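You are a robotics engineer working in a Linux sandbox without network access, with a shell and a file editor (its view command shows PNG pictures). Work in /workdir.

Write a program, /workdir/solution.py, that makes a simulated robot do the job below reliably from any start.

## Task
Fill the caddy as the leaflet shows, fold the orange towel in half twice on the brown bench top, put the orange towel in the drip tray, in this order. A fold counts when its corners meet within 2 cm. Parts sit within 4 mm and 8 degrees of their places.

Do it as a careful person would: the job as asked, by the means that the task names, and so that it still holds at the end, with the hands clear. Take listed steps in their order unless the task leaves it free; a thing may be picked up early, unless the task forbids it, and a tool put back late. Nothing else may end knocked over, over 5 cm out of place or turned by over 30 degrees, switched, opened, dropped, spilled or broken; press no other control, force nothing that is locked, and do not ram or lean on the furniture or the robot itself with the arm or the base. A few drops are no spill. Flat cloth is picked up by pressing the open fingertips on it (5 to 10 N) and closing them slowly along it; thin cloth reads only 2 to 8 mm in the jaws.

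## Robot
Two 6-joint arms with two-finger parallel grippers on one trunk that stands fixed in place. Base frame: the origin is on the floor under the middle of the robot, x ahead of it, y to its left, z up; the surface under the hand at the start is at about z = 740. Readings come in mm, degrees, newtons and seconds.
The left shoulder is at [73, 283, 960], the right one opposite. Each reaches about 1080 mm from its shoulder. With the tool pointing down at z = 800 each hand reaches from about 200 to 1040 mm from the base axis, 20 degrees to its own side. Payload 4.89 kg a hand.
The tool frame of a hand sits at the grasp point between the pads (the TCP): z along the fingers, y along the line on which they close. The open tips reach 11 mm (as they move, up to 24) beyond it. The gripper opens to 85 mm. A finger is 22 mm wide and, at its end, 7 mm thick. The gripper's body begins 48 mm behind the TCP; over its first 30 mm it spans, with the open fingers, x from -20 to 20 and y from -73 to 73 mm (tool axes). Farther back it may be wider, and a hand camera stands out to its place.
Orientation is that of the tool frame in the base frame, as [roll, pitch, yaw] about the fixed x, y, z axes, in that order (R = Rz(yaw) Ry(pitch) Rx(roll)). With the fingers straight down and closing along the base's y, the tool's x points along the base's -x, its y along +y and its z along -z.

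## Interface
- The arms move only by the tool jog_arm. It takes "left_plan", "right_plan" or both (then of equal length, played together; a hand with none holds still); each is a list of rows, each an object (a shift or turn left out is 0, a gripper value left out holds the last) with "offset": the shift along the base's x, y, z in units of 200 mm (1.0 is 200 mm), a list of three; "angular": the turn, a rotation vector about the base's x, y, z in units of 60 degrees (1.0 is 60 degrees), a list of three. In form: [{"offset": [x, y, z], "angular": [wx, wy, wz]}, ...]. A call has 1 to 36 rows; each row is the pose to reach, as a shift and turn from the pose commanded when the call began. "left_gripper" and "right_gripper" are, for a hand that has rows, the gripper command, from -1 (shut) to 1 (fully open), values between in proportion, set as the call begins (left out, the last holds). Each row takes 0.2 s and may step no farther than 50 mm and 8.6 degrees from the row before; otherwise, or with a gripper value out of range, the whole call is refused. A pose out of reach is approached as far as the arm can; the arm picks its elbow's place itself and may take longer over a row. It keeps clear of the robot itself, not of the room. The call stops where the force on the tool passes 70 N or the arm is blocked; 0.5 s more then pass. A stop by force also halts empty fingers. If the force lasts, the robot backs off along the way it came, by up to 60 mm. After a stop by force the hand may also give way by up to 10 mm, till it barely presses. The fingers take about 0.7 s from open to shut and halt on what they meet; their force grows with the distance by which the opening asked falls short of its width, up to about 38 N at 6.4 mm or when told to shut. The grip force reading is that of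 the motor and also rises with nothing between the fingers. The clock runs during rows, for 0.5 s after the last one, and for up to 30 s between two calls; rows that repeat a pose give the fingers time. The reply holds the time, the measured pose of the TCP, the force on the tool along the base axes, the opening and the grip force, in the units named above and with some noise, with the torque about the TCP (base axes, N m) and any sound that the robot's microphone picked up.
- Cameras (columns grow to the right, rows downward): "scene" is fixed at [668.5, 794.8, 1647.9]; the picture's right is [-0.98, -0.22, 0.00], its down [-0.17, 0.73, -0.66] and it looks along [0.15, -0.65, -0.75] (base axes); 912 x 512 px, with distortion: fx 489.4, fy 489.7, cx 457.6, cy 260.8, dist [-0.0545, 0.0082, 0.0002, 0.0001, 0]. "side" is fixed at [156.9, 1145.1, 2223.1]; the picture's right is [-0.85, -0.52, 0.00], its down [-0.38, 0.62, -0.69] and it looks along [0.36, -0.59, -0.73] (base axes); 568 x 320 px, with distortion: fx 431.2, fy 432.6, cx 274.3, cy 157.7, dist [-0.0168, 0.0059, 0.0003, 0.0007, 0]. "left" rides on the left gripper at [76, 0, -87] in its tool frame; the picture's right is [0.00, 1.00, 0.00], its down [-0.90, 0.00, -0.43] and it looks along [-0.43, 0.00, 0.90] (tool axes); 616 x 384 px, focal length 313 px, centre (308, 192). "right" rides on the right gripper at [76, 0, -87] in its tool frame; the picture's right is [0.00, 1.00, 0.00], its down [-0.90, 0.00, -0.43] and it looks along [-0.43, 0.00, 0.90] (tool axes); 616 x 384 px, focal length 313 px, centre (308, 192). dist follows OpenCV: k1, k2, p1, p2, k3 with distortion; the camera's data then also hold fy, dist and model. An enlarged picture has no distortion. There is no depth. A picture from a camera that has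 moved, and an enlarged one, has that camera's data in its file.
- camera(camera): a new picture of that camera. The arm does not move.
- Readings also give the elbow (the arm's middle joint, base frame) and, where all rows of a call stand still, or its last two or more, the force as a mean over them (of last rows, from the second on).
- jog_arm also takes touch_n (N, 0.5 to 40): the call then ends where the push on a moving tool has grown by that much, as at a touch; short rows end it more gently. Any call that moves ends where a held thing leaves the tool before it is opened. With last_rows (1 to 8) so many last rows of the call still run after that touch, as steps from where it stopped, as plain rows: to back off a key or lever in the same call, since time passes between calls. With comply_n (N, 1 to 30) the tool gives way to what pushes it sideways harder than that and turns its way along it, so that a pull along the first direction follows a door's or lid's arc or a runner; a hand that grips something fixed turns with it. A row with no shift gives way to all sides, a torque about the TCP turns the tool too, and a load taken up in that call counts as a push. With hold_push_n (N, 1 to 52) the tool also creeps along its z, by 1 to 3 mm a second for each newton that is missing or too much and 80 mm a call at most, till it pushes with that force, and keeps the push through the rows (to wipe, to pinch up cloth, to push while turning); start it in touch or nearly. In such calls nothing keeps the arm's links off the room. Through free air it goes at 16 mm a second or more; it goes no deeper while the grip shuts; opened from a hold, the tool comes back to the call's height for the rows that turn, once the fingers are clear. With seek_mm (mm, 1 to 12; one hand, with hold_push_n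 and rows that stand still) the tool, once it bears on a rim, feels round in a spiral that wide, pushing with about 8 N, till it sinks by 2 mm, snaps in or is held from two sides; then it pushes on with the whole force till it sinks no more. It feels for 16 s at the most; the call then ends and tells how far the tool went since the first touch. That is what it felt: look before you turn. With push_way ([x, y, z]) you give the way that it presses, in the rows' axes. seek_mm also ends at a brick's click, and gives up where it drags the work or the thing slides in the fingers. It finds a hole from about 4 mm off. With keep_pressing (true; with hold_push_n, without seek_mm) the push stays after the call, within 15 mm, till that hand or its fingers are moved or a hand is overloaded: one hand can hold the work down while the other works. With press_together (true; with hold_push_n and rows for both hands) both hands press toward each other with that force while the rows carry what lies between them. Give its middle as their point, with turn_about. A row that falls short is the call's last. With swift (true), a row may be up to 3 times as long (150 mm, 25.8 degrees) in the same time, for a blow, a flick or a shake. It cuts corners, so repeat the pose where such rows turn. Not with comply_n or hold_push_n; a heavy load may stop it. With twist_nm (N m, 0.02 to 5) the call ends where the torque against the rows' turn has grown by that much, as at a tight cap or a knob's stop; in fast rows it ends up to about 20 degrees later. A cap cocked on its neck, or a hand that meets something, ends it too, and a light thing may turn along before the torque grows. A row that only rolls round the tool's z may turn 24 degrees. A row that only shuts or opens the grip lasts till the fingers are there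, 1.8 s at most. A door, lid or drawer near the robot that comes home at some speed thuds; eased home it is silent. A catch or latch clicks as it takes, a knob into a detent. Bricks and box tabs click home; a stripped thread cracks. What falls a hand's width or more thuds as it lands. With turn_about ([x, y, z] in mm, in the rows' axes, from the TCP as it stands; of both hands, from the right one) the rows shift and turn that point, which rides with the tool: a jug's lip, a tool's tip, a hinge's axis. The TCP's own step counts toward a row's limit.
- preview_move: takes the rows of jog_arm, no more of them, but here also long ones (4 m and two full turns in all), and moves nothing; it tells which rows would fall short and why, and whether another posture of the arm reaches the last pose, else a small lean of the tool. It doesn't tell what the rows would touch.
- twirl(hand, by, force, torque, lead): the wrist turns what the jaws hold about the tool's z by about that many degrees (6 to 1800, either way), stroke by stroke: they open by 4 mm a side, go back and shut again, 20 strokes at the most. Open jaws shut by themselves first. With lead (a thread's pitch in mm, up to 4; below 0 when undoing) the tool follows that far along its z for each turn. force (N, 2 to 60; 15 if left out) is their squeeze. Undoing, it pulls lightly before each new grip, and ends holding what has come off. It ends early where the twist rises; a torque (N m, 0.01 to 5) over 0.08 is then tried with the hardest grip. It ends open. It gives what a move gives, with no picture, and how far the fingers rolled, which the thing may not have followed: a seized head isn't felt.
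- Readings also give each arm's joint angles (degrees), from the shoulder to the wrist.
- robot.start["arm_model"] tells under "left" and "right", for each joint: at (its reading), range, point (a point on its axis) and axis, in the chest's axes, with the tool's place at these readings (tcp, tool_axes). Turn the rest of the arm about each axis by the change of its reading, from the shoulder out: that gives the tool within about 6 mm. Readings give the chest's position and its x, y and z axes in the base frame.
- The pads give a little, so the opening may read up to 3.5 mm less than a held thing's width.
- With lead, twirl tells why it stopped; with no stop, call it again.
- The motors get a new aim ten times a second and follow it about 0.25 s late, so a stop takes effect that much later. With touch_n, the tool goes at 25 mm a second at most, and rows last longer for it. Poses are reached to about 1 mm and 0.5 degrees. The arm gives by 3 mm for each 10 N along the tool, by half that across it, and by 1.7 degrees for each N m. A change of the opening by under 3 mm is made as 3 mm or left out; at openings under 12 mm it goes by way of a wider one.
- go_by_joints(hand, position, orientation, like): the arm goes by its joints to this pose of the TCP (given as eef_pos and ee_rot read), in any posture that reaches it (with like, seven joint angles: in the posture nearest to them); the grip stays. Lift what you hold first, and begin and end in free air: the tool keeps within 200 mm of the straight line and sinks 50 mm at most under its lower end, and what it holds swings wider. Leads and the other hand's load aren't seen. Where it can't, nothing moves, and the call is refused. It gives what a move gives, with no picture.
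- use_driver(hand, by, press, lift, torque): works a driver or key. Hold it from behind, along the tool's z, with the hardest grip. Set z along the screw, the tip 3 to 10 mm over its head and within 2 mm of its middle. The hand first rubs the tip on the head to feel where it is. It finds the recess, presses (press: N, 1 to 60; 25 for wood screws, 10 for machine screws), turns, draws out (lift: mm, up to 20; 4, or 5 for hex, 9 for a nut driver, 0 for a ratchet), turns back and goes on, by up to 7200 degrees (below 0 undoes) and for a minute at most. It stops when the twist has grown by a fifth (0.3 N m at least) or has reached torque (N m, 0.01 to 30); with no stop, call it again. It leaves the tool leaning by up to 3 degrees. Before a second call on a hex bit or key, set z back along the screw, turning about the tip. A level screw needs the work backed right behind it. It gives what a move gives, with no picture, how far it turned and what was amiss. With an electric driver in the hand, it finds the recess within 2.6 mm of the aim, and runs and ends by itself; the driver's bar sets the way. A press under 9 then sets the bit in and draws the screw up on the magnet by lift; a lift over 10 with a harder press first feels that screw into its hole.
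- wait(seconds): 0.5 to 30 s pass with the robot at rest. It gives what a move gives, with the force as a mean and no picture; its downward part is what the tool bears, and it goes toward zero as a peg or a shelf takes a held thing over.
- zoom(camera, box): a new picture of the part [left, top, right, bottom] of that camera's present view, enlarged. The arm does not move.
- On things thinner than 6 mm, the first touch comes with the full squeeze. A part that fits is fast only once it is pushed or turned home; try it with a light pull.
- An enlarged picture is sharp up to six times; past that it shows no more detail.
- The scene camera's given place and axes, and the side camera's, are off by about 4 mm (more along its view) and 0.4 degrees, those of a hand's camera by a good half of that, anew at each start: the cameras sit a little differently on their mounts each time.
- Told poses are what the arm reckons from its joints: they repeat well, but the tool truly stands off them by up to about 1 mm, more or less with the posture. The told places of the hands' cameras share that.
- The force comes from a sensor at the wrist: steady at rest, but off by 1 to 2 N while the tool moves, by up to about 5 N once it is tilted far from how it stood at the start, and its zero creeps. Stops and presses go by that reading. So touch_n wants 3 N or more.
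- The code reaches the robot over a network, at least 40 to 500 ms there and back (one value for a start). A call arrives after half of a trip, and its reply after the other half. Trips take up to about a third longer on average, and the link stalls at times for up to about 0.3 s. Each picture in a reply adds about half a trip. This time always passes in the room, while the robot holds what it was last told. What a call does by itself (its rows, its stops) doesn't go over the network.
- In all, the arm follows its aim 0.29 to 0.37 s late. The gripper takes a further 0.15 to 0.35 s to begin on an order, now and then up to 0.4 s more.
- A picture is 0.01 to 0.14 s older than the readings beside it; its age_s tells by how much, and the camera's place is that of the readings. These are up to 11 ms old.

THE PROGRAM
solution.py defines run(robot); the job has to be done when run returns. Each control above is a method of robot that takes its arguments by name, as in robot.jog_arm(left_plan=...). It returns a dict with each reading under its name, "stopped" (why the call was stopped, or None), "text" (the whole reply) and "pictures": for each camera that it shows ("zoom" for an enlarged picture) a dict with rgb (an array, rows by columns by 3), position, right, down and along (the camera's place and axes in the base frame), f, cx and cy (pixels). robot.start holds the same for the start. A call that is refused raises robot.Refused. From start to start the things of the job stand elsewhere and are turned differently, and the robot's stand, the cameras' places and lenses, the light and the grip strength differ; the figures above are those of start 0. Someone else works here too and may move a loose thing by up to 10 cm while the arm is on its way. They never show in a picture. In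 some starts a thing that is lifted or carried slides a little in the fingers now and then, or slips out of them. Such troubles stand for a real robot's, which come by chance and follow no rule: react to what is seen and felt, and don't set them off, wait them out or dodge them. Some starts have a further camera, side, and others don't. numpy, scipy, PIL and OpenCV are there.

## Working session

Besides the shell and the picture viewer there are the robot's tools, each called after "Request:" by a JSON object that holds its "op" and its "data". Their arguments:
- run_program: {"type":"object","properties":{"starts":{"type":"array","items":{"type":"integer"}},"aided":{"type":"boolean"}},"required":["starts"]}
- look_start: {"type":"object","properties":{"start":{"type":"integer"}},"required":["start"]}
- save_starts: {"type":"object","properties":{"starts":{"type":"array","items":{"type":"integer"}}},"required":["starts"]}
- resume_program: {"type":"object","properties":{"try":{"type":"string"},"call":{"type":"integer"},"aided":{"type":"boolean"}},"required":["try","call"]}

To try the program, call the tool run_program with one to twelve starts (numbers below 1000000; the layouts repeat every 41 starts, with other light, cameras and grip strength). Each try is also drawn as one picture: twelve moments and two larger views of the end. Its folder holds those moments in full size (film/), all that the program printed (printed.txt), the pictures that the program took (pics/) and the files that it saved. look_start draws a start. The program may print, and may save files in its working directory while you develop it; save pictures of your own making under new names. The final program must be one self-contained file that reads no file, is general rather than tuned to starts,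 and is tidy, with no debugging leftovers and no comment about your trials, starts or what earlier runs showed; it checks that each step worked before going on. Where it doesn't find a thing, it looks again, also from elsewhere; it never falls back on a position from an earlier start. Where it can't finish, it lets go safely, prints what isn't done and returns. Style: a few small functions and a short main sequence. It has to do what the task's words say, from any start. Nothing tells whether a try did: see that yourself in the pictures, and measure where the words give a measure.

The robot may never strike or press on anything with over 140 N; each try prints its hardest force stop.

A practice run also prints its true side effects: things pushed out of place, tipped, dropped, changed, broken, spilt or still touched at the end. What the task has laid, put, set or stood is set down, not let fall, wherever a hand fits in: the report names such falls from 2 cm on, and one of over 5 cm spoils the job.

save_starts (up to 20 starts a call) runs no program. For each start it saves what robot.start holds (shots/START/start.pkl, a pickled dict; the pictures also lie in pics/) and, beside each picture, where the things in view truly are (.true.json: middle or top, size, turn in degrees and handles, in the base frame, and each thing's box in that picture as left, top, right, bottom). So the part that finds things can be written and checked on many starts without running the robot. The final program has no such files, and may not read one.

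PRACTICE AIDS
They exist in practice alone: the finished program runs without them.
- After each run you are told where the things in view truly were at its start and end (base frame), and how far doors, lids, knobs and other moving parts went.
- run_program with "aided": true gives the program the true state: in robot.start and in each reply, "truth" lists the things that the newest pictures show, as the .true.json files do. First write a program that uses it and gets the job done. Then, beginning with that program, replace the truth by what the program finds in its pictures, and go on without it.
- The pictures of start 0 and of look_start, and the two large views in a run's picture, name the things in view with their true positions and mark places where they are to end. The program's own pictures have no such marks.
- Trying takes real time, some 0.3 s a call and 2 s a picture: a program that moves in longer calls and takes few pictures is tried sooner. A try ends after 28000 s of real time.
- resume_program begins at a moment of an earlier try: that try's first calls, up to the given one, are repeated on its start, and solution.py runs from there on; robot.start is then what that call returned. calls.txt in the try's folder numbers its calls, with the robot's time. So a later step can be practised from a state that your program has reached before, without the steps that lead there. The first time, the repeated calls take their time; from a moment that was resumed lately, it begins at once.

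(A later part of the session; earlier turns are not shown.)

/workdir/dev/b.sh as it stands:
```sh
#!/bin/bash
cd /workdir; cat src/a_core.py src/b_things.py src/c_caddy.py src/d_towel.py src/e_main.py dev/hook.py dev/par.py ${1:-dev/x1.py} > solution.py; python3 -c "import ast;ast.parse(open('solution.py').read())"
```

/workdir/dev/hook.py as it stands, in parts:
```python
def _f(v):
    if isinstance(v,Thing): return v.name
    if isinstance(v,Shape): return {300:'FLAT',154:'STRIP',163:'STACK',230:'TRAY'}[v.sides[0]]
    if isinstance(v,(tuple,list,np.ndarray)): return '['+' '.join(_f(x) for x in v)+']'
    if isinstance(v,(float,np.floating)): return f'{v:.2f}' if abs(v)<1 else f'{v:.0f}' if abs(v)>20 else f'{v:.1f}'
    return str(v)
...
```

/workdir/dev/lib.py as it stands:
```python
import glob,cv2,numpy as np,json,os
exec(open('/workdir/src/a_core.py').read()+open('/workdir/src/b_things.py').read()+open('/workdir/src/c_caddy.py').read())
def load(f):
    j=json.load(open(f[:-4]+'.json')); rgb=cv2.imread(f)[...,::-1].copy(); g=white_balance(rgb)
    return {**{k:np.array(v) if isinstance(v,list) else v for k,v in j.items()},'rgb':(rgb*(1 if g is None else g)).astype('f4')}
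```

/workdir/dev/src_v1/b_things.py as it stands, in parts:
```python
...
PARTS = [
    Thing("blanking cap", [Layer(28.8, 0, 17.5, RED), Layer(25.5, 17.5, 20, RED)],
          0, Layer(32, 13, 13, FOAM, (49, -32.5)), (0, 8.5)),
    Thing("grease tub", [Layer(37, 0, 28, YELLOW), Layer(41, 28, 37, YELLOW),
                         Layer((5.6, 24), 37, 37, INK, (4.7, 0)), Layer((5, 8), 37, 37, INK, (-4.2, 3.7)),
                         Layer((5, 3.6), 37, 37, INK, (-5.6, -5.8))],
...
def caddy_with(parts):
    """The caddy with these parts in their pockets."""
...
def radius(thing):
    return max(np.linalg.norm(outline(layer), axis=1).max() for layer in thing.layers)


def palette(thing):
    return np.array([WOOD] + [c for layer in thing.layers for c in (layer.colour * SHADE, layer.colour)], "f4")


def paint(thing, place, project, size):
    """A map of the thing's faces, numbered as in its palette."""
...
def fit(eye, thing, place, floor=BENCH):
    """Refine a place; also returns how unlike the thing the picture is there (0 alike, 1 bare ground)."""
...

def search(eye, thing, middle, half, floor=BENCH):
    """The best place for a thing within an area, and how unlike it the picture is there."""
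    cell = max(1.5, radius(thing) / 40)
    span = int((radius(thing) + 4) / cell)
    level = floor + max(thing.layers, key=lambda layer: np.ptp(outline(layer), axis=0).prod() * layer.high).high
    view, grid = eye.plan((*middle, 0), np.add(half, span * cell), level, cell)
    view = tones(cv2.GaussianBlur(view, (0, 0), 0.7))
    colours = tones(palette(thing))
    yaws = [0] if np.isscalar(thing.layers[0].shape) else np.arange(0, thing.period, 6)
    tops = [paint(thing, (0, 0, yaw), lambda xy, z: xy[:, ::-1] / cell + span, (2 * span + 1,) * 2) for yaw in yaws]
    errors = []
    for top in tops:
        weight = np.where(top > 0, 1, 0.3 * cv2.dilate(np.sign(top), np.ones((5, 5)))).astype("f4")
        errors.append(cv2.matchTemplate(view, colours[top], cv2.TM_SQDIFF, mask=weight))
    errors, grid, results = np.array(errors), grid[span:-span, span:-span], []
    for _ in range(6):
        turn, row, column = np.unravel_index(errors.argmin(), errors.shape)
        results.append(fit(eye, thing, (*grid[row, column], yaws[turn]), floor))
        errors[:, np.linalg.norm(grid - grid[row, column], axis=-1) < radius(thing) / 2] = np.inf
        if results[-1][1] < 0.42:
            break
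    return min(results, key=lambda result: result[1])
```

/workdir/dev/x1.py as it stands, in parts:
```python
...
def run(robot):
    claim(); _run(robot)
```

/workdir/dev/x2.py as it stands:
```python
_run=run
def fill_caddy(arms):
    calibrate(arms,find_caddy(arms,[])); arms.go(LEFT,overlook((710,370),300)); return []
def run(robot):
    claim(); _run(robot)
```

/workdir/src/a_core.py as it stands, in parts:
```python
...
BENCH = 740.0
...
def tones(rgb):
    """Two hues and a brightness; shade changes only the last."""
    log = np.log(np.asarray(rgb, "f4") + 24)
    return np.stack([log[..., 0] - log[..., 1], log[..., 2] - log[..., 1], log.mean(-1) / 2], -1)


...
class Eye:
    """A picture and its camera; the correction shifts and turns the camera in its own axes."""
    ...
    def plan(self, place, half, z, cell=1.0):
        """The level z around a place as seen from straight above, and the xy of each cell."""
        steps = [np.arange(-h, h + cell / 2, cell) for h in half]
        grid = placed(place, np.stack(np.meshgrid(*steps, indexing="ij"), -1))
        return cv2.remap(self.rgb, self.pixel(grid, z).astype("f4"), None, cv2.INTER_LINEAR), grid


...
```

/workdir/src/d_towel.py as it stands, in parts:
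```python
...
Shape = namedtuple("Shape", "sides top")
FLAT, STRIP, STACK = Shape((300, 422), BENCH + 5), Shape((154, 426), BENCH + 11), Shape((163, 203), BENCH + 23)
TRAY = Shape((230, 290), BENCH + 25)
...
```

```bash
cd /workdir; python3 - <<'E'
s=open('src/b_things.py').read()
a=s.index('def search('); 
s=s[:a]+'''def search(eye, thing, middle, half, floor=BENCH):
    """The best place for a thing within an area, and how unlike it the picture is there."""
    cell = max(1.5, radius(thing) / 40)
    span = int((radius(thing) + 4) / cell)
    heights = np.repeat([layer.high for layer in thing.layers], 2)
    levels = floor + np.round(np.r_[heights[0], heights] / (2 * cell)) * 2 * cell
    plans = {level: eye.plan((*middle, 0), np.add(half, span * cell), level, cell) for level in levels}
    views = {level: tones(cv2.GaussianBlur(view, (0, 0), 0.7)) for level, (view, _) in plans.items()}
    colours, errors = tones(palette(thing)), []
    yaws = [0] if np.isscalar(thing.layers[0].shape) else np.arange(0, thing.period, 6)
    for yaw in yaws:
        top = paint(thing, (0, 0, yaw), lambda xy, z: xy[:, ::-1] / cell + span, (2 * span + 1,) * 2)
        weight = np.where(top > 0, 1, 0.3 * cv2.dilate(np.sign(top), np.ones((5, 5))))
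        weight = (weight / np.bincount(top.ravel())[top] ** 0.25).astype("f4")
        errors.append(sum(cv2.matchTemplate(view, colours[top], cv2.TM_SQDIFF, mask=weight * (levels[top] == level))
                          for level, view in views.items()))
    errors, grid, results = np.array(errors), plans[levels[0]][1][span:-span, span:-span], []
    for _ in range(6):
        turn, row, column = np.unravel_index(errors.argmin(), errors.shape)
        results.append(fit(eye, thing, (*grid[row, column], yaws[turn]), floor))
        errors[:, np.linalg.norm(grid - grid[row, column], axis=-1) < radius(thing) / 2] = np.inf
        if results[-1][1] < 0.42:
            break
    return min(results, key=lambda result: result[1])
'''
open('src/b_things.py','w').write(s)
E
cat > dev/t_reg.py <<'E'
exec(open('/workdir/dev/lib.py').read())
import sys,time,re
from multiprocessing import Pool
def truth(s):
    f=glob.glob(f'/workdir/shots/{s%41}/pics/*scene*.true.json')
    j=json.load(open(f[0])); j=j if isinstance(j,list) else j['things']; return {t['name']:t for t in j}
def one(run):
    cv2.setNumThreads(1); t0=time.time()
    Z=sorted(glob.glob(run+'/pics/*_zoom.png')); J=[json.load(open(f[:-4]+'.json')) for f in Z]
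    f=[f for f,j in zip(Z,J) if j['position'][2]>1100][0]
    e=Eye(load(f)); T=truth(int(run.split('start')[-1])); out=[]
    for p in PARTS:
        if p.name not in T: continue
        pl,u=search(e,p,(940,370),(170,250)); out.append('%.2f'%u+('!!' if np.hypot(*(pl[:2]-T[p.name]['centre'][:2]))>7 else ''))
    t1=time.time()
    L=sorted(glob.glob(run+'/pics/*_left.png'))
    for i,k in (1,0),(6,1),(-1,8 if '095' in run else 7):
        pl,u=search(Eye(load(L[i])),caddy_with(PARTS[:k]),(730,370),(110,130)); out.append('c%.2f'%u+('!!' if np.abs(pl-(710,370,0)).max()>8 else ''))
    return run[5:],*out,'%.0fs %.0fs'%(t1-t0,time.time()-t1)
if __name__=='__main__':
    for r in Pool(2).map(one,sorted(glob.glob('runs/03[67]_*')+glob.glob('runs/095_*'))): print(*r)
E
python3 dev/t_reg.py
```

```text
036_start1 0.36 0.25 0.37 0.24 0.17 0.23 0.38 0.14 c0.23 c0.26 c0.40 8s 5s
036_start2 0.23 0.20 0.54 0.16 0.19 0.24 0.33 0.18 c0.30 c0.31 c0.45 12s 9s
036_start3 0.42 0.29 0.36 0.21 0.15 0.17 0.36 0.12 c0.25 c0.24 c0.39 10s 7s
036_start4 0.32 0.18 0.32 0.20 0.16 0.17 0.30 0.12 c0.23 c0.25 c0.39 8s 6s
036_start5 0.30 0.19 0.19 0.20 0.14 0.13 0.36 0.13 c0.23 c0.25 c0.40 8s 6s
036_start6 0.33 0.34 0.29 0.26 0.13 0.18 0.34 0.12 c0.24 c0.25 c0.39 9s 6s
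037_start2 0.24 0.22 0.53 0.16 0.20 0.23 0.34 0.18 c0.31 c0.31 c0.26!! 11s 6s
037_start7 0.47 0.32 0.29 0.25 0.13 0.16 0.31 0.12 c0.25 c0.25 c0.20 10s 5s
037_start8 0.27 0.28 0.27 0.22 0.17 0.16 0.43 0.14 c0.27 c0.28 c0.22 10s 6s
037_start9 0.33 0.19 0.37 0.24 0.15 0.17 0.33 0.11 c0.24 c0.26 c0.21 9s 6s
095_start14 0.41 0.28 0.47 0.23 0.17 0.16 0.34 0.14 c0.28 c0.29 c0.27 12s 6s
095_start15 0.30 0.22 0.38 0.25 0.16 0.17 0.36 0.13 c0.26 c0.28 c0.26 7s 5s
095_start16 0.27 0.30 0.50 0.15 0.17 0.18 0.35 0.13 c0.26 c0.27 c0.29 10s 6s
095_start17 0.30 0.20 0.24 0.17 0.14 0.14 0.30 0.11 c0.24 c0.25 c0.23 9s 6s
095_start18 0.32 0.21 0.23 0.21 0.11 0.12 0.47 0.10 c0.22 c0.24 c0.21 9s 6s
095_start19 0.39 0.20 0.28 0.18 0.15 0.14 0.30 0.11 c0.26 c0.27 c0.24 9s 6s
095_start20 0.25 0.33 0.42 0.16!! 0.19 0.19 0.43 0.14 c0.29 c0.30 c0.28 12s 5s
095_start21 0.43 0.41 0.44 0.22 0.19 0.20 0.35 0.15 c0.27 c0.28 c0.25 12s 5s
095_start22 0.24 0.25 0.34 0.23 0.15 0.21 0.31 0.12 c0.26 c0.27 c0.25 9s 5s
095_start23 0.53 0.31 0.29 0.21 0.12 0.13 0.46 0.14 c0.24 c0.26 c0.25 13s 6s
```

```bash
cd /workdir; grep "^parts" runs/095_start20/log.txt | head -4 | cut -c1-140; python3 - <<'E'
import glob,re,numpy as np
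for d in sorted(glob.glob('runs/095_*')):
    last={}; t=''
    for l in open(d+'/log.txt'):
        if l.startswith('====='): t=l.strip()[6:]
        if l.startswith('parts'):
            for n,x,y in re.findall(r'(\w+)@(\d+),(\d+)',l):
                p=np.array([int(x),int(y)])
                if n in last and np.hypot(*(p-last[n]))>8 and n!='rush': print(d[5:],t,n,last[n],p)
                last[n]=p
E
grep -h "follow " runs/095_*/log.txt runs/094_*/log.txt | cut -c1-60 | awk '{printf "%s,%s:%s ",$5,$6,$7}'; echo; grep -h "^tray" runs/095_*/log.txt | grep "\[\[" | sed 's/.*\]\] //' | tr '\n' ' '
```

```text
parts  cap@883,269  tub@846,519 stat@935,504 ring@844,333 atch@939,274 rush@814,400 reel@919,414
parts  tub@846,519 stat@935,504 ring@844,333 atch@939,274 rush@815,400 reel@919,414
parts lter@874,220 stat@935,503 ring@843,333 atch@939,274 rush@814,400 reel@918,414
parts stat@935,503 ring@844,333 atch@939,274 rush@814,400 reel@918,414
095_start16 tape reel 579 reel [916 422] [850 259]
[297,257]:0.96 [297,261]:0.94 [297,249]:0.97 [301,255]:0.97 [309,249]:0.97 [297,255]:0.92 [295,254]:0.95 [296,252]:0.97 [299,256]:0.97 [299,254]:0.97 [297,258]:0.97 [297,261]:0.96 [298,250]:0.97 [301,253]:0.96 [309,250]:0.97 [296,254]:0.93 [295,254]:0.97 [296,252]:0.97 [299,255]:0.97 [299,253]:0.97 
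[789 -437 -6.2] [212 150] 0.93 [833 -415 0.00] [207 147] 0.96 [841 -415 -18.1] [213 150] 0.95 [900 -396 -11.5] [211 151] 0.95 [908 -421 -32] [208 149] 0.95 [835 -423 13.6] [207 153] 0.94 [852 -384 -3.6] [210 150] 0.94 [863 -399 -8.1] [209 150] 0.96 [816 -447 -21] [211 150] 0.95 [846 -441 -17.6] [206 149] 0.95 
```

```bash
cd /workdir; python3 - <<'E'
exec(open('dev/lib.py').read())
e=Eye(load('runs/095_start20/pics/017_zoom.png')); print(search(e,PARTS[3],(940,370),(170,250)))
E
grep calibrate runs/095_start20/log.txt; sed -i 's/Shape((163, 203), BENCH + 23)/Shape((157, 206), BENCH + 23)/' src/d_towel.py; sed -i "s/163:'STACK'/157:'STACK'/" dev/hook.py; sed -i 's/^def fill_caddy(arms):$/def fill_caddy(arms):/' dev/x2.py; dev/b.sh dev/x2.py
A="v='A';rise=((10,60,55),(95,160,42),(150,235,36));lay=((110,235,40),(110,178,40),(45,150,43),(-10,105,50),(-35,62,57),(-45,34,60))"
B="v='B';lay=((125,235,30),(120,190,30),(45,165,34),(-15,112,45),(-42,64,56),(-52,34,60))"
dev/q.sh "$A" "$B" "$A" "$B" "$A" "$B" "$A" "$B" "$A" "$B" "$A" "$B"
```

```text
(array([935.5, 496.8,  36. ]), np.float64(0.16289672851615705))
calibrate True [3.1 1.0 -7.9 -0.09 -0.09 -0.38]
```

Request:
{"op": "run_program", "data": {"starts": [82,83,84,85,86,87,88,89,90,91,92,93], "aided": true}}

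```text
start 82: the program ran to its end; ended at 224 s after 93 calls; force stops 0; side effects: none; picture: runs/096_start82/film.png
truly, at the start (base frame, mm): mains filter middle [948.0, 212.0, 767.0], turned -92.0 degrees; grease tub middle [856.0, 494.0, 759.0], turned -75.0 degrees; blanking cap middle [892.0, 255.0, 750.0], turned -63.0 degrees; door catch middle [957.0, 272.0, 754.0], turned -80.0 degrees; sealed bearing middle [873.0, 339.0, 747.0], turned -87.0 degrees; thermostat middle [926.0, 515.0, 755.0], turned -87.0 degrees; tape reel middle [983.0, 448.0, 748.0], turned -86.0 degrees; motor brush middle [933.0, 344.0, 754.0], turned -79.0 degrees; orange towel middle [805.0, -15.0, 744.0], its own corners [[671.0, -225.0, 743.0], [944.0, -225.0, 743.0], [953.0, 192.0, 743.0], [657.0, 194.0, 744.0]], 99% lying open; brown bench top top [960.0, 0.0, 740.0], turned -90.0 degrees; drip top [861.0, -369.0, 744.0], turned -89.0 degrees; spares caddy middle [710.0, 370.0, 748.0], turned -90.0 degrees
truly, at the end (base frame, mm): mains filter middle [948.0, 212.0, 767.0], turned -92.0 degrees; grease tub middle [856.0, 494.0, 759.0], turned -75.0 degrees; blanking cap middle [892.0, 255.0, 750.0], turned -63.0 degrees; door catch middle [957.0, 272.0, 754.0], turned -80.0 degrees; sealed bearing middle [873.0, 339.0, 747.0], turned -87.0 degrees; thermostat middle [926.0, 515.0, 755.0], turned -87.0 degrees; tape reel middle [983.0, 448.0, 748.0], turned -86.0 degrees; motor brush middle [933.0, 344.0, 754.0], turned -79.0 degrees; orange towel middle [872.0, -373.0, 756.0], its own corners [[769.0, -437.0, 747.0], [765.0, -434.0, 752.0], [764.0, -431.0, 759.0], [782.0, -442.0, 765.0]], 27% lying open; brown bench top top [960.0, 0.0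, 740.0], turned -90.0 degrees; drip top [861.0, -369.0, 744.0], turned -89.0 degrees; drip tray middle [861.0, -369.0, 752.0], turned -89.0 degrees; spares caddy middle [710.0, 370.0, 748.0], turned -90.0 degrees
The caddy is filled and the folded towel lies in the tray.

start 83: the program ran to its end; ended at 201 s after 93 calls; force stops 0; side effects: none; picture: runs/096_start83/film.png
truly, at the start (base frame, mm): mains filter middle [962.0, 286.0, 767.0], turned -71.0 degrees; grease tub middle [833.0, 486.0, 759.0], turned -71.0 degrees; blanking cap middle [845.0, 256.0, 750.0], turned -83.0 degrees; door catch middle [908.0, 266.0, 754.0], turned -79.0 degrees; sealed bearing middle [844.0, 347.0, 747.0], turned -106.0 degrees; thermostat middle [976.0, 494.0, 755.0], turned -86.0 degrees; tape reel middle [942.0, 373.0, 748.0], turned -64.0 degrees; motor brush middle [856.0, 420.0, 754.0], turned -67.0 degrees; orange towel middle [805.0, -15.0, 744.0], its own corners [[671.0, -225.0, 743.0], [944.0, -225.0, 743.0], [953.0, 192.0, 743.0], [657.0, 194.0, 744.0]], 99% lying open; brown bench top top [960.0, 0.0, 740.0], turned -90.0 degrees; drip top [833.0, -435.0, 744.0], turned -81.0 degrees; spares caddy middle [710.0, 370.0, 748.0], turned -90.0 degrees
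truly, at the end (base frame, mm): mains filter middle [962.0, 286.0, 767.0], turned -71.0 degrees; grease tub middle [833.0, 486.0, 759.0], turned -71.0 degrees; blanking cap middle [845.0, 256.0, 750.0], turned -83.0 degrees; door catch middle [908.0, 266.0, 754.0], turned -79.0 degrees; sealed bearing middle [844.0, 347.0, 747.0], turned -106.0 degrees; thermostat middle [976.0, 494.0, 755.0], turned -86.0 degrees; tape reel middle [942.0, 373.0, 748.0], turned -64.0 degrees; motor brush middle [856.0, 420.0, 754.0], turned -67.0 degrees; orange towel middle [850.0, -441.0, 757.0], its own corners [[751.0, -516.0, 747.0], [768.0, -517.0, 753.0], [757.0, -513.0, 759.0], [773.0, -520.0, 768.0]], 26% lying open; brown bench top top [960.0, 0.0, 740.0], turned -90.0 degrees; drip top [833.0, -435.0, 744.0], turned -81.0 degrees; drip tray middle [833.0, -435.0, 752.0], turned -81.0 degrees; spares caddy middle [710.0, 370.0, 748.0], turned -90.0 degrees; leaflet middle [1110.0, 180.0, 873.0], turned -85.0 degrees
The caddy is filled and the folded towel lies in the tray.

start 84: the program ran to its end; ended at 199 s after 93 calls; force stops 0; side effects: none; picture: runs/096_start84/film.png
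truly, at the start (base frame, mm): mains filter middle [871.0, 218.0, 767.0], turned -57.0 degrees; grease tub middle [856.0, 482.0, 759.0], turned -77.0 degrees; blanking cap middle [942.0, 262.0, 750.0], turned -57.0 degrees; door catch middle [1003.0, 261.0, 754.0], turned -66.0 degrees; sealed bearing middle [852.0, 337.0, 747.0], turned -75.0 degrees; thermostat middle [1011.0, 439.0, 755.0], turned -83.0 degrees; tape reel middle [931.0, 340.0, 748.0], turned -81.0 degrees; motor brush middle [896.0, 409.0, 754.0], turned -99.0 degrees; orange towel middle [805.0, -15.0, 744.0], its own corners [[671.0, -225.0, 743.0], [944.0, -225.0, 743.0], [953.0, 192.0, 743.0], [657.0, 194.0, 744.0]], 99% lying open; brown bench top top [960.0, 0.0, 740.0], turned -90.0 degrees; drip top [850.0, -425.0, 744.0], turned -69.0 degrees; spares caddy middle [710.0, 370.0, 748.0], turned -90.0 degrees; drip tray middle [850.0, -425.0, 752.0], turned -69.0 degrees
truly, at the end (base frame, mm): mains filter middle [871.0, 218.0, 767.0], turned -57.0 degrees; grease tub middle [856.0, 482.0, 759.0], turned -77.0 degrees; blanking cap middle [942.0, 262.0, 750.0], turned -57.0 degrees; door catch middle [1003.0, 261.0, 754.0], turned -66.0 degrees; sealed bearing middle [852.0, 337.0, 747.0], turned -75.0 degrees; thermostat middle [1011.0, 439.0, 755.0], turned -83.0 degrees; tape reel middle [931.0, 340.0, 748.0], turned -81.0 degrees; motor brush middle [896.0, 409.0, 754.0], turned -99.0 degrees; orange towel middle [864.0, -426.0, 756.0], its own corners [[792.0, -525.0, 747.0], [786.0, -524.0, 752.0], [783.0, -517.0, 760.0], [805.0, -521.0, 766.0]], 26% lying open; brown bench top top [960.0, 0.0, 740.0], turned -90.0 degrees; drip top [850.0, -425.0, 744.0], turned -69.0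 degrees; drip tray middle [850.0, -425.0, 752.0], turned -69.0 degrees; spares caddy middle [710.0, 370.0, 748.0], turned -90.0 degrees
The caddy is filled and the folded towel lies in the tray.

start 85: the program ran to its end; ended at 223 s after 105 calls; force stops 0; side effects: none; picture: runs/096_start85/film.png
truly, at the start (base frame, mm): mains filter middle [1014.0, 225.0, 767.0], turned -74.0 degrees; grease tub middle [875.0, 498.0, 759.0], turned -72.0 degrees; blanking cap middle [872.0, 220.0, 750.0], turned -103.0 degrees; door catch middle [935.0, 240.0, 754.0], turned -97.0 degrees; sealed bearing middle [849.0, 332.0, 747.0], turned -89.0 degrees; thermostat middle [1054.0, 509.0, 755.0], turned -103.0 degrees; tape reel middle [951.0, 389.0, 748.0], turned -46.0 degrees; motor brush middle [843.0, 426.0, 754.0], turned -60.0 degrees; orange towel middle [805.0, -15.0, 744.0], its own corners [[671.0, -225.0, 743.0], [944.0, -225.0, 743.0], [953.0, 192.0, 743.0], [657.0, 194.0, 744.0]], 99% lying open; brown bench top top [960.0, 0.0, 740.0], turned -90.0 degrees; drip top [890.0, -392.0, 744.0], turned -112.0 degrees; spares caddy middle [710.0, 370.0, 748.0], turned -90.0 degrees
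truly, at the end (base frame, mm): mains filter middle [1014.0, 225.0, 767.0], turned -74.0 degrees; grease tub middle [875.0, 498.0, 759.0], turned -72.0 degrees; blanking cap middle [872.0, 220.0, 750.0], turned -103.0 degrees; door catch middle [935.0, 240.0, 754.0], turned -97.0 degrees; sealed bearing middle [849.0, 332.0, 747.0], turned -89.0 degrees; thermostat middle [1054.0, 509.0, 755.0], turned -103.0 degrees; tape reel middle [951.0, 389.0, 748.0], turned -46.0 degrees; motor brush middle [843.0, 426.0, 754.0], turned -60.0 degrees; orange towel middle [903.0, -402.0, 756.0], its own corners [[783.0, -424.0, 747.0], [780.0, -420.0, 752.0], [781.0, -416.0, 759.0], [795.0, -433.0, 765.0]], 27% lying open; brown bench top top [960.0, 0.0, 740.0], turned -90.0 degrees; drip top [890.0, -392.0, 744.0], turned -112.0 degrees; spares caddy middle [710.0, 370.0, 748.0], turned -90.0 degrees; drip tray middle [890.0, -392.0, 752.0], turned -112.0 degrees
The caddy is filled and the folded towel lies in the tray.

start 86: the program ran to its end; ended at 235 s after 93 calls; force stops 0; side effects: none; picture: runs/096_start86/film.png
truly, at the start (base frame, mm): mains filter middle [936.0, 238.0, 767.0], turned -91.0 degrees; grease tub middle [864.0, 482.0, 759.0], turned -101.0 degrees; blanking cap middle [866.0, 253.0, 750.0], turned -61.0 degrees; door catch middle [966.0, 295.0, 754.0], turned -83.0 degrees; sealed bearing middle [841.0, 338.0, 747.0], turned -80.0 degrees; thermostat middle [924.0, 496.0, 755.0], turned -91.0 degrees; tape reel middle [945.0, 386.0, 748.0], turned -63.0 degrees; motor brush middle [873.0, 420.0, 754.0], turned -85.0 degrees; orange towel middle [805.0, -15.0, 744.0], its own corners [[671.0, -225.0, 743.0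], [944.0, -225.0, 743.0], [953.0, 192.0, 743.0], [657.0, 194.0, 744.0]], 99% lying open; brown bench top top [960.0, 0.0, 740.0], turned -90.0 degrees; drip top [890.0, -401.0, 744.0], turned -64.0 degrees; spares caddy middle [710.0, 370.0, 748.0], turned -90.0 degrees
truly, at the end (base frame, mm): mains filter middle [936.0, 238.0, 767.0], turned -91.0 degrees; grease tub middle [864.0, 482.0, 759.0], turned -101.0 degrees; blanking cap middle [866.0, 253.0, 750.0], turned -61.0 degrees; door catch middle [966.0, 295.0, 754.0], turned -83.0 degrees; sealed bearing middle [841.0, 338.0, 747.0], turned -80.0 degrees; thermostat middle [924.0, 496.0, 755.0], turned -91.0 degrees; tape reel middle [945.0, 386.0, 748.0], turned -63.0 degrees; motor brush middle [873.0, 420.0, 754.0], turned -85.0 degrees; orange towel middle [902.0, -401.0, 756.0], its own corners [[827.0, -501.0, 747.0], [824.0, -496.0, 753.0], [828.0, -496.0, 759.0], [847.0, -500.0, 766.0]], 27% lying open; brown bench top top [960.0, 0.0, 740.0], turned -90.0 degrees; drip top [890.0, -401.0, 744.0], turned -64.0 degrees; spares caddy middle [710.0, 370.0, 748.0], turned -90.0 degrees; drip tray middle [890.0, -401.0, 752.0], turned -64.0 degrees
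The caddy is filled and the folded towel lies in the tray.

start 87: the program ran to its end; ended at 260 s after 102 calls; force stops 0; side effects: none; picture: runs/096_start87/film.png
truly, at the start (base frame, mm): mains filter middle [983.0, 272.0, 767.0], turned -94.0 degrees; grease tub middle [861.0, 507.0, 759.0], turned -48.0 degrees; blanking cap middle [860.0, 266.0, 750.0], turned -93.0 degrees; door catch middle [922.0, 270.0, 754.0], turned -82.0 degrees; sealed bearing middle [847.0, 341.0, 747.0], turned -90.0 degrees; thermostat middle [1039.0, 511.0, 755.0], turned -98.0 degrees; tape reel middle [966.0, 465.0, 748.0], turned -58.0 degrees; motor brush middle [848.0, 437.0, 754.0], turned -63.0 degrees; orange towel middle [805.0, -15.0, 744.0], its own corners [[671.0, -225.0, 743.0], [944.0, -225.0, 743.0], [953.0, 192.0, 743.0], [657.0, 194.0, 744.0]], 99% lying open; brown bench top top [960.0, 0.0, 740.0], turned -90.0 degrees; drip top [795.0, -433.0, 744.0], turned -85.0 degrees; spares caddy middle [710.0, 370.0, 748.0], turned -90.0 degrees
truly, at the end (base frame, mm): mains filter middle [983.0, 272.0, 767.0], turned -94.0 degrees; grease tub middle [861.0, 507.0, 759.0], turned -48.0 degrees; blanking cap middle [860.0, 266.0, 750.0], turned -93.0 degrees; door catch middle [922.0, 270.0, 754.0], turned -82.0 degrees; sealed bearing middle [847.0, 341.0, 747.0], turned -90.0 degrees; thermostat middle [1039.0, 511.0, 755.0], turned -98.0 degrees; tape reel middle [966.0, 465.0, 748.0], turned -58.0 degrees; motor brush middle [848.0, 437.0, 754.0], turned -63.0 degrees; orange towel middle [815.0, -437.0, 756.0], its own corners [[721.0, -514.0, 747.0], [711.0, -506.0, 752.0], [711.0, -503.0, 759.0], [728.0, -512.0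, 766.0]], 27% lying open; brown bench top top [960.0, 0.0, 740.0], turned -90.0 degrees; drip top [795.0, -433.0, 744.0], turned -85.0 degrees; drip tray middle [795.0, -433.0, 752.0], turned -85.0 degrees; spares caddy middle [710.0, 370.0, 748.0], turned -90.0 degrees; leaflet middle [1137.0, 195.0, 873.0], turned -89.0 degrees
The caddy is filled and the folded towel lies in the tray.

start 88: the program ran to its end; ended at 190 s after 93 calls; force stops 0; side effects: none; picture: runs/096_start88/film.png
truly, at the start (base frame, mm): mains filter middle [953.0, 240.0, 767.0], turned -86.0 degrees; grease tub middle [858.0, 524.0, 759.0], turned -100.0 degrees; blanking cap middle [855.0, 265.0, 750.0], turned -56.0 degrees; door catch middle [961.0, 319.0, 754.0], turned -106.0 degrees; sealed bearing middle [844.0, 357.0, 747.0], turned -83.0 degrees; thermostat middle [937.0, 534.0, 755.0], turned -95.0 degrees; tape reel middle [919.0, 437.0, 748.0], turned -85.0 degrees; motor brush middle [897.0, 368.0, 754.0], turned -87.0 degrees; orange towel middle [805.0, -15.0, 744.0], its own corners [[671.0, -225.0, 743.0], [944.0, -225.0, 743.0], [953.0, 192.0, 743.0], [657.0, 194.0, 744.0]], 99% lying open; brown bench top top [960.0, 0.0, 740.0], turned -90.0 degrees; drip top [768.0, -381.0, 744.0], turned -96.0 degrees; spares caddy middle [710.0, 370.0, 748.0], turned -90.0 degrees
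truly, at the end (base frame, mm): mains filter middle [953.0, 240.0, 767.0], turned -86.0 degrees; grease tub middle [858.0, 524.0, 759.0], turned -100.0 degrees; blanking cap middle [855.0, 265.0, 750.0], turned -56.0 degrees; door catch middle [961.0, 319.0, 754.0], turned -106.0 degrees; sealed bearing middle [844.0, 357.0, 747.0], turned -83.0 degrees; thermostat middle [937.0, 534.0, 755.0], turned -95.0 degrees; tape reel middle [919.0, 437.0, 748.0], turned -85.0 degrees; motor brush middle [897.0, 368.0, 754.0], turned -87.0 degrees; orange towel middle [783.0, -393.0, 758.0], its own corners [[668.0, -442.0, 747.0], [686.0, -446.0, 753.0], [677.0, -441.0, 758.0], [689.0, -450.0, 767.0]], 26% lying open; brown bench top top [960.0, 0.0, 740.0], turned -90.0 degrees; drip top [768.0, -381.0, 744.0], turned -96.0 degrees; drip tray middle [768.0, -381.0, 752.0], turned -96.0 degrees; spares caddy middle [710.0, 370.0, 748.0], turned -90.0 degrees; leaflet middle [1103.0, 301.0, 873.0], turned -93.0 degrees
The caddy is filled and the folded towel lies in the tray.

start 89: the program ran to its end; ended at 212 s after 97 calls; force stops 0; side effects: none; picture: runs/096_start89/film.png
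truly, at the start (base frame, mm): mains filter middle [905.0, 233.0, 767.0], turned -71.0 degrees; grease tub middle [854.0, 529.0, 759.0], turned -89.0 degrees; blanking cap middle [845.0, 227.0, 750.0], turned -70.0 degrees; door catch middle [953.0, 292.0, 754.0], turned -86.0 degrees; sealed bearing middle [847.0, 354.0, 747.0], turned -82.0 degrees; thermostat middle [998.0, 525.0, 755.0], turned -108.0 degrees; tape reel middle [930.0, 427.0, 748.0], turned -77.0 degrees; motor brush middle [854.0, 428.0, 754.0], turned -88.0 degrees; orange towel middle [805.0, -15.0, 744.0], its own corners [[671.0, -225.0, 743.0], [944.0, -225.0, 743.0], [953.0, 192.0, 743.0], [657.0, 194.0, 744.0]], 99% lying open; brown bench top top [960.0, 0.0, 740.0], turned -90.0 degrees; drip top [836.0, -435.0, 744.0], turned -82.0 degrees; spares caddy middle [710.0, 370.0, 748.0], turned -90.0 degrees
truly, at the end (base frame, mm): mains filter middle [905.0, 233.0, 767.0], turned -71.0 degrees; grease tub middle [854.0, 529.0, 759.0], turned -89.0 degrees; blanking cap middle [845.0, 227.0, 750.0], turned -70.0 degrees; door catch middle [953.0, 292.0, 754.0], turned -86.0 degrees; sealed bearing middle [847.0, 354.0, 747.0], turned -82.0 degrees; thermostat middle [998.0, 525.0, 755.0], turned -108.0 degrees; tape reel middle [930.0, 427.0, 748.0], turned -77.0 degrees; motor brush middle [854.0, 428.0, 754.0], turned -88.0 degrees; orange towel middle [865.0, -440.0, 756.0], its own corners [[772.0, -517.0, 747.0], [765.0, -514.0, 752.0], [767.0, -514.0, 759.0], [784.0, -517.0, 766.0]], 26% lying open; brown bench top top [960.0, 0.0, 740.0], turned -90.0 degrees; drip top [836.0, -435.0, 744.0], turned -82.0 degrees; drip tray middle [836.0, -435.0, 752.0], turned -82.0 degrees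; spares caddy middle [710.0, 370.0, 748.0], turned -90.0 degrees
The caddy is filled and the folded towel lies in the tray.

start 90: the program ran to its end; ended at 194 s after 93 calls; force stops 0; side effects: none; picture: runs/096_start90/film.png
truly, at the start (base frame, mm): mains filter middle [976.0, 219.0, 767.0], turned -106.0 degrees; grease tub middle [868.0, 522.0, 759.0], turned -56.0 degrees; blanking cap middle [878.0, 275.0, 750.0], turned -87.0 degrees; door catch middle [932.0, 298.0, 754.0], turned -79.0 degrees; sealed bearing middle [854.0, 355.0, 747.0], turned -85.0 degrees; thermostat middle [1024.0, 514.0, 755.0], turned -110.0 degrees; tape reel middle [934.0, 428.0, 748.0], turned -99.0 degrees; motor brush middle [852.0, 450.0, 754.0], turned -103.0 degrees; orange towel middle [805.0, -15.0, 744.0], its own corners [[671.0, -225.0, 743.0], [944.0, -225.0, 743.0], [953.0, 192.0, 743.0], [657.0, 194.0, 744.0]], 99% lying open; brown bench top top [960.0, 0.0, 740.0], turned -90.0 degrees; drip top [796.0, -415.0, 744.0], turned -97.0 degrees
truly, at the end (base frame, mm): mains filter middle [976.0, 219.0, 767.0], turned -106.0 degrees; grease tub middle [868.0, 522.0, 759.0], turned -56.0 degrees; blanking cap middle [878.0, 275.0, 750.0], turned -87.0 degrees; door catch middle [932.0, 298.0, 754.0], turned -79.0 degrees; sealed bearing middle [854.0, 355.0, 747.0], turned -85.0 degrees; thermostat middle [1024.0, 514.0, 755.0], turned -110.0 degrees; tape reel middle [934.0, 428.0, 748.0], turned -99.0 degrees; motor brush middle [852.0, 450.0, 754.0], turned -103.0 degrees; orange towel middle [824.0, -424.0, 758.0], its own corners [[713.0, -474.0, 747.0], [727.0, -478.0, 753.0], [714.0, -472.0, 758.0], [726.0, -480.0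, 766.0]], 26% lying open; brown bench top top [960.0, 0.0, 740.0], turned -90.0 degrees; drip top [796.0, -415.0, 744.0], turned -97.0 degrees; drip tray middle [796.0, -415.0, 752.0], turned -97.0 degrees; spares caddy middle [710.0, 370.0, 748.0], turned -90.0 degrees; leaflet middle [1134.0, 189.0, 873.0], turned -99.0 degrees
The caddy is filled and the folded towel lies in the tray.

start 91: the program ran to its end; ended at 203 s after 93 calls; force stops 0; side effects: none; picture: runs/096_start91/film.png
truly, at the start (base frame, mm): mains filter middle [967.0, 231.0, 767.0], turned -54.0 degrees; grease tub middle [878.0, 500.0, 759.0], turned -78.0 degrees; blanking cap middle [834.0, 274.0, 750.0], turned -89.0 degrees; door catch middle [921.0, 302.0, 754.0], turned -110.0 degrees; sealed bearing middle [857.0, 334.0, 747.0], turned -85.0 degrees; thermostat middle [954.0, 514.0, 755.0], turned -97.0 degrees; tape reel middle [948.0, 384.0, 748.0], turned -107.0 degrees; motor brush middle [835.0, 410.0, 754.0], turned -71.0 degrees; orange towel middle [805.0, -15.0, 744.0], its own corners [[671.0, -225.0, 743.0], [944.0, -225.0, 743.0], [953.0, 192.0, 743.0], [657.0, 194.0, 744.0]], 99% lying open; brown bench top top [960.0, 0.0, 740.0], turned -90.0 degrees; drip top [820.0, -398.0, 744.0], turned -79.0 degrees; spares caddy middle [710.0, 370.0, 748.0], turned -90.0 degrees; drip tray middle [820.0, -398.0, 752.0], turned -79.0 degrees
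truly, at the end (base frame, mm): mains filter middle [967.0, 231.0, 767.0], turned -54.0 degrees; grease tub middle [878.0, 500.0, 759.0], turned -78.0 degrees; blanking cap middle [834.0, 274.0, 750.0], turned -89.0 degrees; door catch middle [921.0, 302.0, 754.0], turned -110.0 degrees; sealed bearing middle [857.0, 334.0, 747.0], turned -85.0 degrees; thermostat middle [954.0, 514.0, 755.0], turned -97.0 degrees; tape reel middle [948.0, 384.0, 748.0], turned -107.0 degrees; motor brush middle [835.0, 410.0, 754.0], turned -71.0 degrees; orange towel middle [847.0, -397.0, 758.0], its own corners [[757.0, -479.0, 747.0], [769.0, -478.0, 753.0], [759.0, -477.0, 758.0], [772.0, -483.0, 767.0]], 26% lying open; brown bench top top [960.0, 0.0, 740.0], turned -90.0 degrees; drip top [820.0, -398.0, 744.0], turned -79.0 degrees; drip tray middle [820.0, -398.0, 752.0], turned -79.0 degrees; spares caddy middle [710.0, 370.0, 748.0], turned -90.0 degrees
The caddy is filled and the folded towel lies in the tray.

start 92: the program ran to its end; ended at 200 s after 97 calls; force stops 0; side effects: none; picture: runs/096_start92/film.png
truly, at the start (base frame, mm): mains filter middle [848.0, 215.0, 767.0], turned -83.0 degrees; grease tub middle [836.0, 541.0, 759.0], turned -84.0 degrees; blanking cap middle [841.0, 268.0, 750.0], turned -47.0 degrees; door catch middle [930.0, 289.0, 754.0], turned -72.0 degrees; sealed bearing middle [862.0, 356.0, 747.0], turned -80.0 degrees; thermostat middle [1025.0, 510.0, 755.0], turned -77.0 degrees; tape reel middle [936.0, 386.0, 748.0], turned -85.0 degrees; motor brush middle [866.0, 446.0, 754.0], turned -81.0 degrees; orange towel middle [805.0, -15.0, 744.0], its own corners [[671.0, -225.0, 743.0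], [944.0, -225.0, 743.0], [953.0, 192.0, 743.0], [657.0, 194.0, 744.0]], 99% lying open; brown bench top top [960.0, 0.0, 740.0], turned -90.0 degrees; drip top [780.0, -415.0, 744.0], turned -104.0 degrees; spares caddy middle [710.0, 370.0, 748.0], turned -90.0 degrees
truly, at the end (base frame, mm): mains filter middle [848.0, 215.0, 767.0], turned -83.0 degrees; grease tub middle [836.0, 541.0, 759.0], turned -84.0 degrees; blanking cap middle [841.0, 268.0, 750.0], turned -47.0 degrees; door catch middle [930.0, 289.0, 754.0], turned -72.0 degrees; sealed bearing middle [862.0, 356.0, 747.0], turned -80.0 degrees; thermostat middle [1025.0, 510.0, 755.0], turned -77.0 degrees; tape reel middle [936.0, 386.0, 748.0], turned -85.0 degrees; motor brush middle [866.0, 446.0, 754.0], turned -81.0 degrees; orange towel middle [805.0, -422.0, 756.0], its own corners [[694.0, -466.0, 747.0], [688.0, -456.0, 753.0], [687.0, -456.0, 759.0], [698.0, -468.0, 766.0]], 26% lying open; brown bench top top [960.0, 0.0, 740.0], turned -90.0 degrees; drip top [780.0, -415.0, 744.0], turned -104.0 degrees; drip tray middle [780.0, -415.0, 752.0], turned -104.0 degrees; spares caddy middle [710.0, 370.0, 748.0], turned -90.0 degrees; leaflet middle [1127.0, 250.0, 873.0], turned -78.0 degrees
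The caddy is filled and the folded towel lies in the tray.

start 93: the program ran to its end; ended at 202 s after 93 calls; force stops 0; side effects: none; picture: runs/096_start93/film.png
truly, at the start (base frame, mm): mains filter middle [926.0, 250.0, 767.0], turned -71.0 degrees; grease tub middle [873.0, 541.0, 759.0], turned -91.0 degrees; blanking cap middle [852.0, 268.0, 750.0], turned -107.0 degrees; door catch middle [996.0, 236.0, 754.0], turned -105.0 degrees; sealed bearing middle [837.0, 348.0, 747.0], turned -96.0 degrees; thermostat middle [930.0, 487.0, 755.0], turned -86.0 degrees; tape reel middle [984.0, 371.0, 748.0], turned -74.0 degrees; motor brush middle [873.0, 468.0, 754.0], turned -57.0 degrees; orange towel middle [805.0, -15.0, 744.0], its own corners [[671.0, -225.0, 743.0], [944.0, -225.0, 743.0], [953.0, 192.0, 743.0], [657.0, 194.0, 744.0]], 99% lying open; brown bench top top [960.0, 0.0, 740.0], turned -90.0 degrees; drip top [857.0, -420.0, 744.0], turned -76.0 degrees; spares caddy middle [710.0, 370.0, 748.0], turned -90.0 degrees
truly, at the end (base frame, mm): mains filter middle [926.0, 250.0, 767.0], turned -71.0 degrees; grease tub middle [873.0, 541.0, 759.0], turned -91.0 degrees; blanking cap middle [852.0, 268.0, 750.0], turned -107.0 degrees; door catch middle [996.0, 236.0, 754.0], turned -105.0 degrees; sealed bearing middle [837.0, 348.0, 747.0], turned -96.0 degrees; thermostat middle [930.0, 487.0, 755.0], turned -86.0 degrees; tape reel middle [984.0, 371.0, 748.0], turned -74.0 degrees; motor brush middle [873.0, 468.0, 754.0], turned -57.0 degrees; orange towel middle [878.0, -425.0, 756.0], its own corners [[793.0, -514.0, 747.0], [785.0, -509.0, 752.0], [786.0, -505.0, 759.0], [805.0, -512.0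, 766.0]], 27% lying open; brown bench top top [960.0, 0.0, 740.0], turned -90.0 degrees; drip top [857.0, -420.0, 744.0], turned -76.0 degrees; drip tray middle [857.0, -420.0, 752.0], turned -76.0 degrees; spares caddy middle [710.0, 370.0, 748.0], turned -90.0 degrees
The caddy is filled and the folded towel lies in the tray.
```

```bash
cd /workdir; python3 dev/ts.py | sed -E 's/;(rise|lay)=[^ ]*//' | sort -k2,2
```

```text
096_start87 v='A' g4.1/4.1 F1 -2,1 -2,0 e e g5.2 | F2 -4,6 -11,10 -6,1 (15) e e g9.6 | TR -9,9 -9,12 7,1 (19) top781
096_start89 v='A' g4.3/4.0 F1 0,-4 0,-3 e g4.7 | F2 -1,4 -9,5 1,2 (10) e e g8.6 | TR -7,4 -5,4 12,-2 (19) top786
096_start90 v='A' g4.5/3.9 F1 -1,0 -2,-2 e g5.1 | F2 -1,3 -11,8 -2,2 (14) e e g8.7 | TR 14,-2 1,2 14,-4 (15) top785
096_start91 v='A' g4.0/4.0 F1 1,-1 -4,-1 e g5.3 | F2 -1,4 -12,7 -6,2 (14) e e g8.9 | TR 12,-1 2,2 14,-7 (16) top786
096_start92 v='A' g4.0/4.0 F1 1,-1 -3,-1 e g5.3 | F2 -3,8 -12,9 -9,4 (15) e e g9.3 | TR -8,8 -9,8 4,-1 (16) top779
096_start93 v='A' g4.3/4.3 F1 -1,-1 -1,-2 e g5.2 | F2 -1,5 -8,10 0,2 (13) e e g9.7 | TR -7,7 -5,10 12,-1 (20) top781
096_start82 v='B' g4.3/4.3 F1 0,-1 -2,-2 e g5.7 | F2 -1,3 -12,6 -6,0 (13) e e g9.7 | TR -4,3 -5,6 13,-5 (21) top775
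096_start83 v='B' g4.4/4.4 F1 0,-1 -2,-2 e g5.6 | F2 -2,3 -10,8 -3,0 (13) e e g9.6 | TR 17,-4 6,2 21,-7 (22) top782
096_start84 v='B' g4.8/4.5 F1 1,-3 -3,-2 e g5.1 | F2 -1,3 -10,10 -4,2 (14) e e g9.6 | TR -5,3 -6,11 14,-1 (22) top781
096_start85 v='B' g4.4/3.9 F1 1,-1 -1,-2 e g5.3 | F2 0,2 -10,5 -1,-2 (11) e e g9.2 | TR -4,3 -5,7 15,-4 (22) top775
096_start86 v='B' g4.5/4.5 F1 1,-1 -2,-2 e g5.5 | F2 -1,4 -11,7 -4,1 (13) e e g9.5 | TR -1,6 3,4 18,-8 (23) top776
096_start88 v='B' g4.3/4.0 F1 0,-1 -3,-1 e g5.3 | F2 -2,5 -10,9 -3,2 (13) e e g9.6 | TR 18,-2 9,2 22,-6 (22) top780
```

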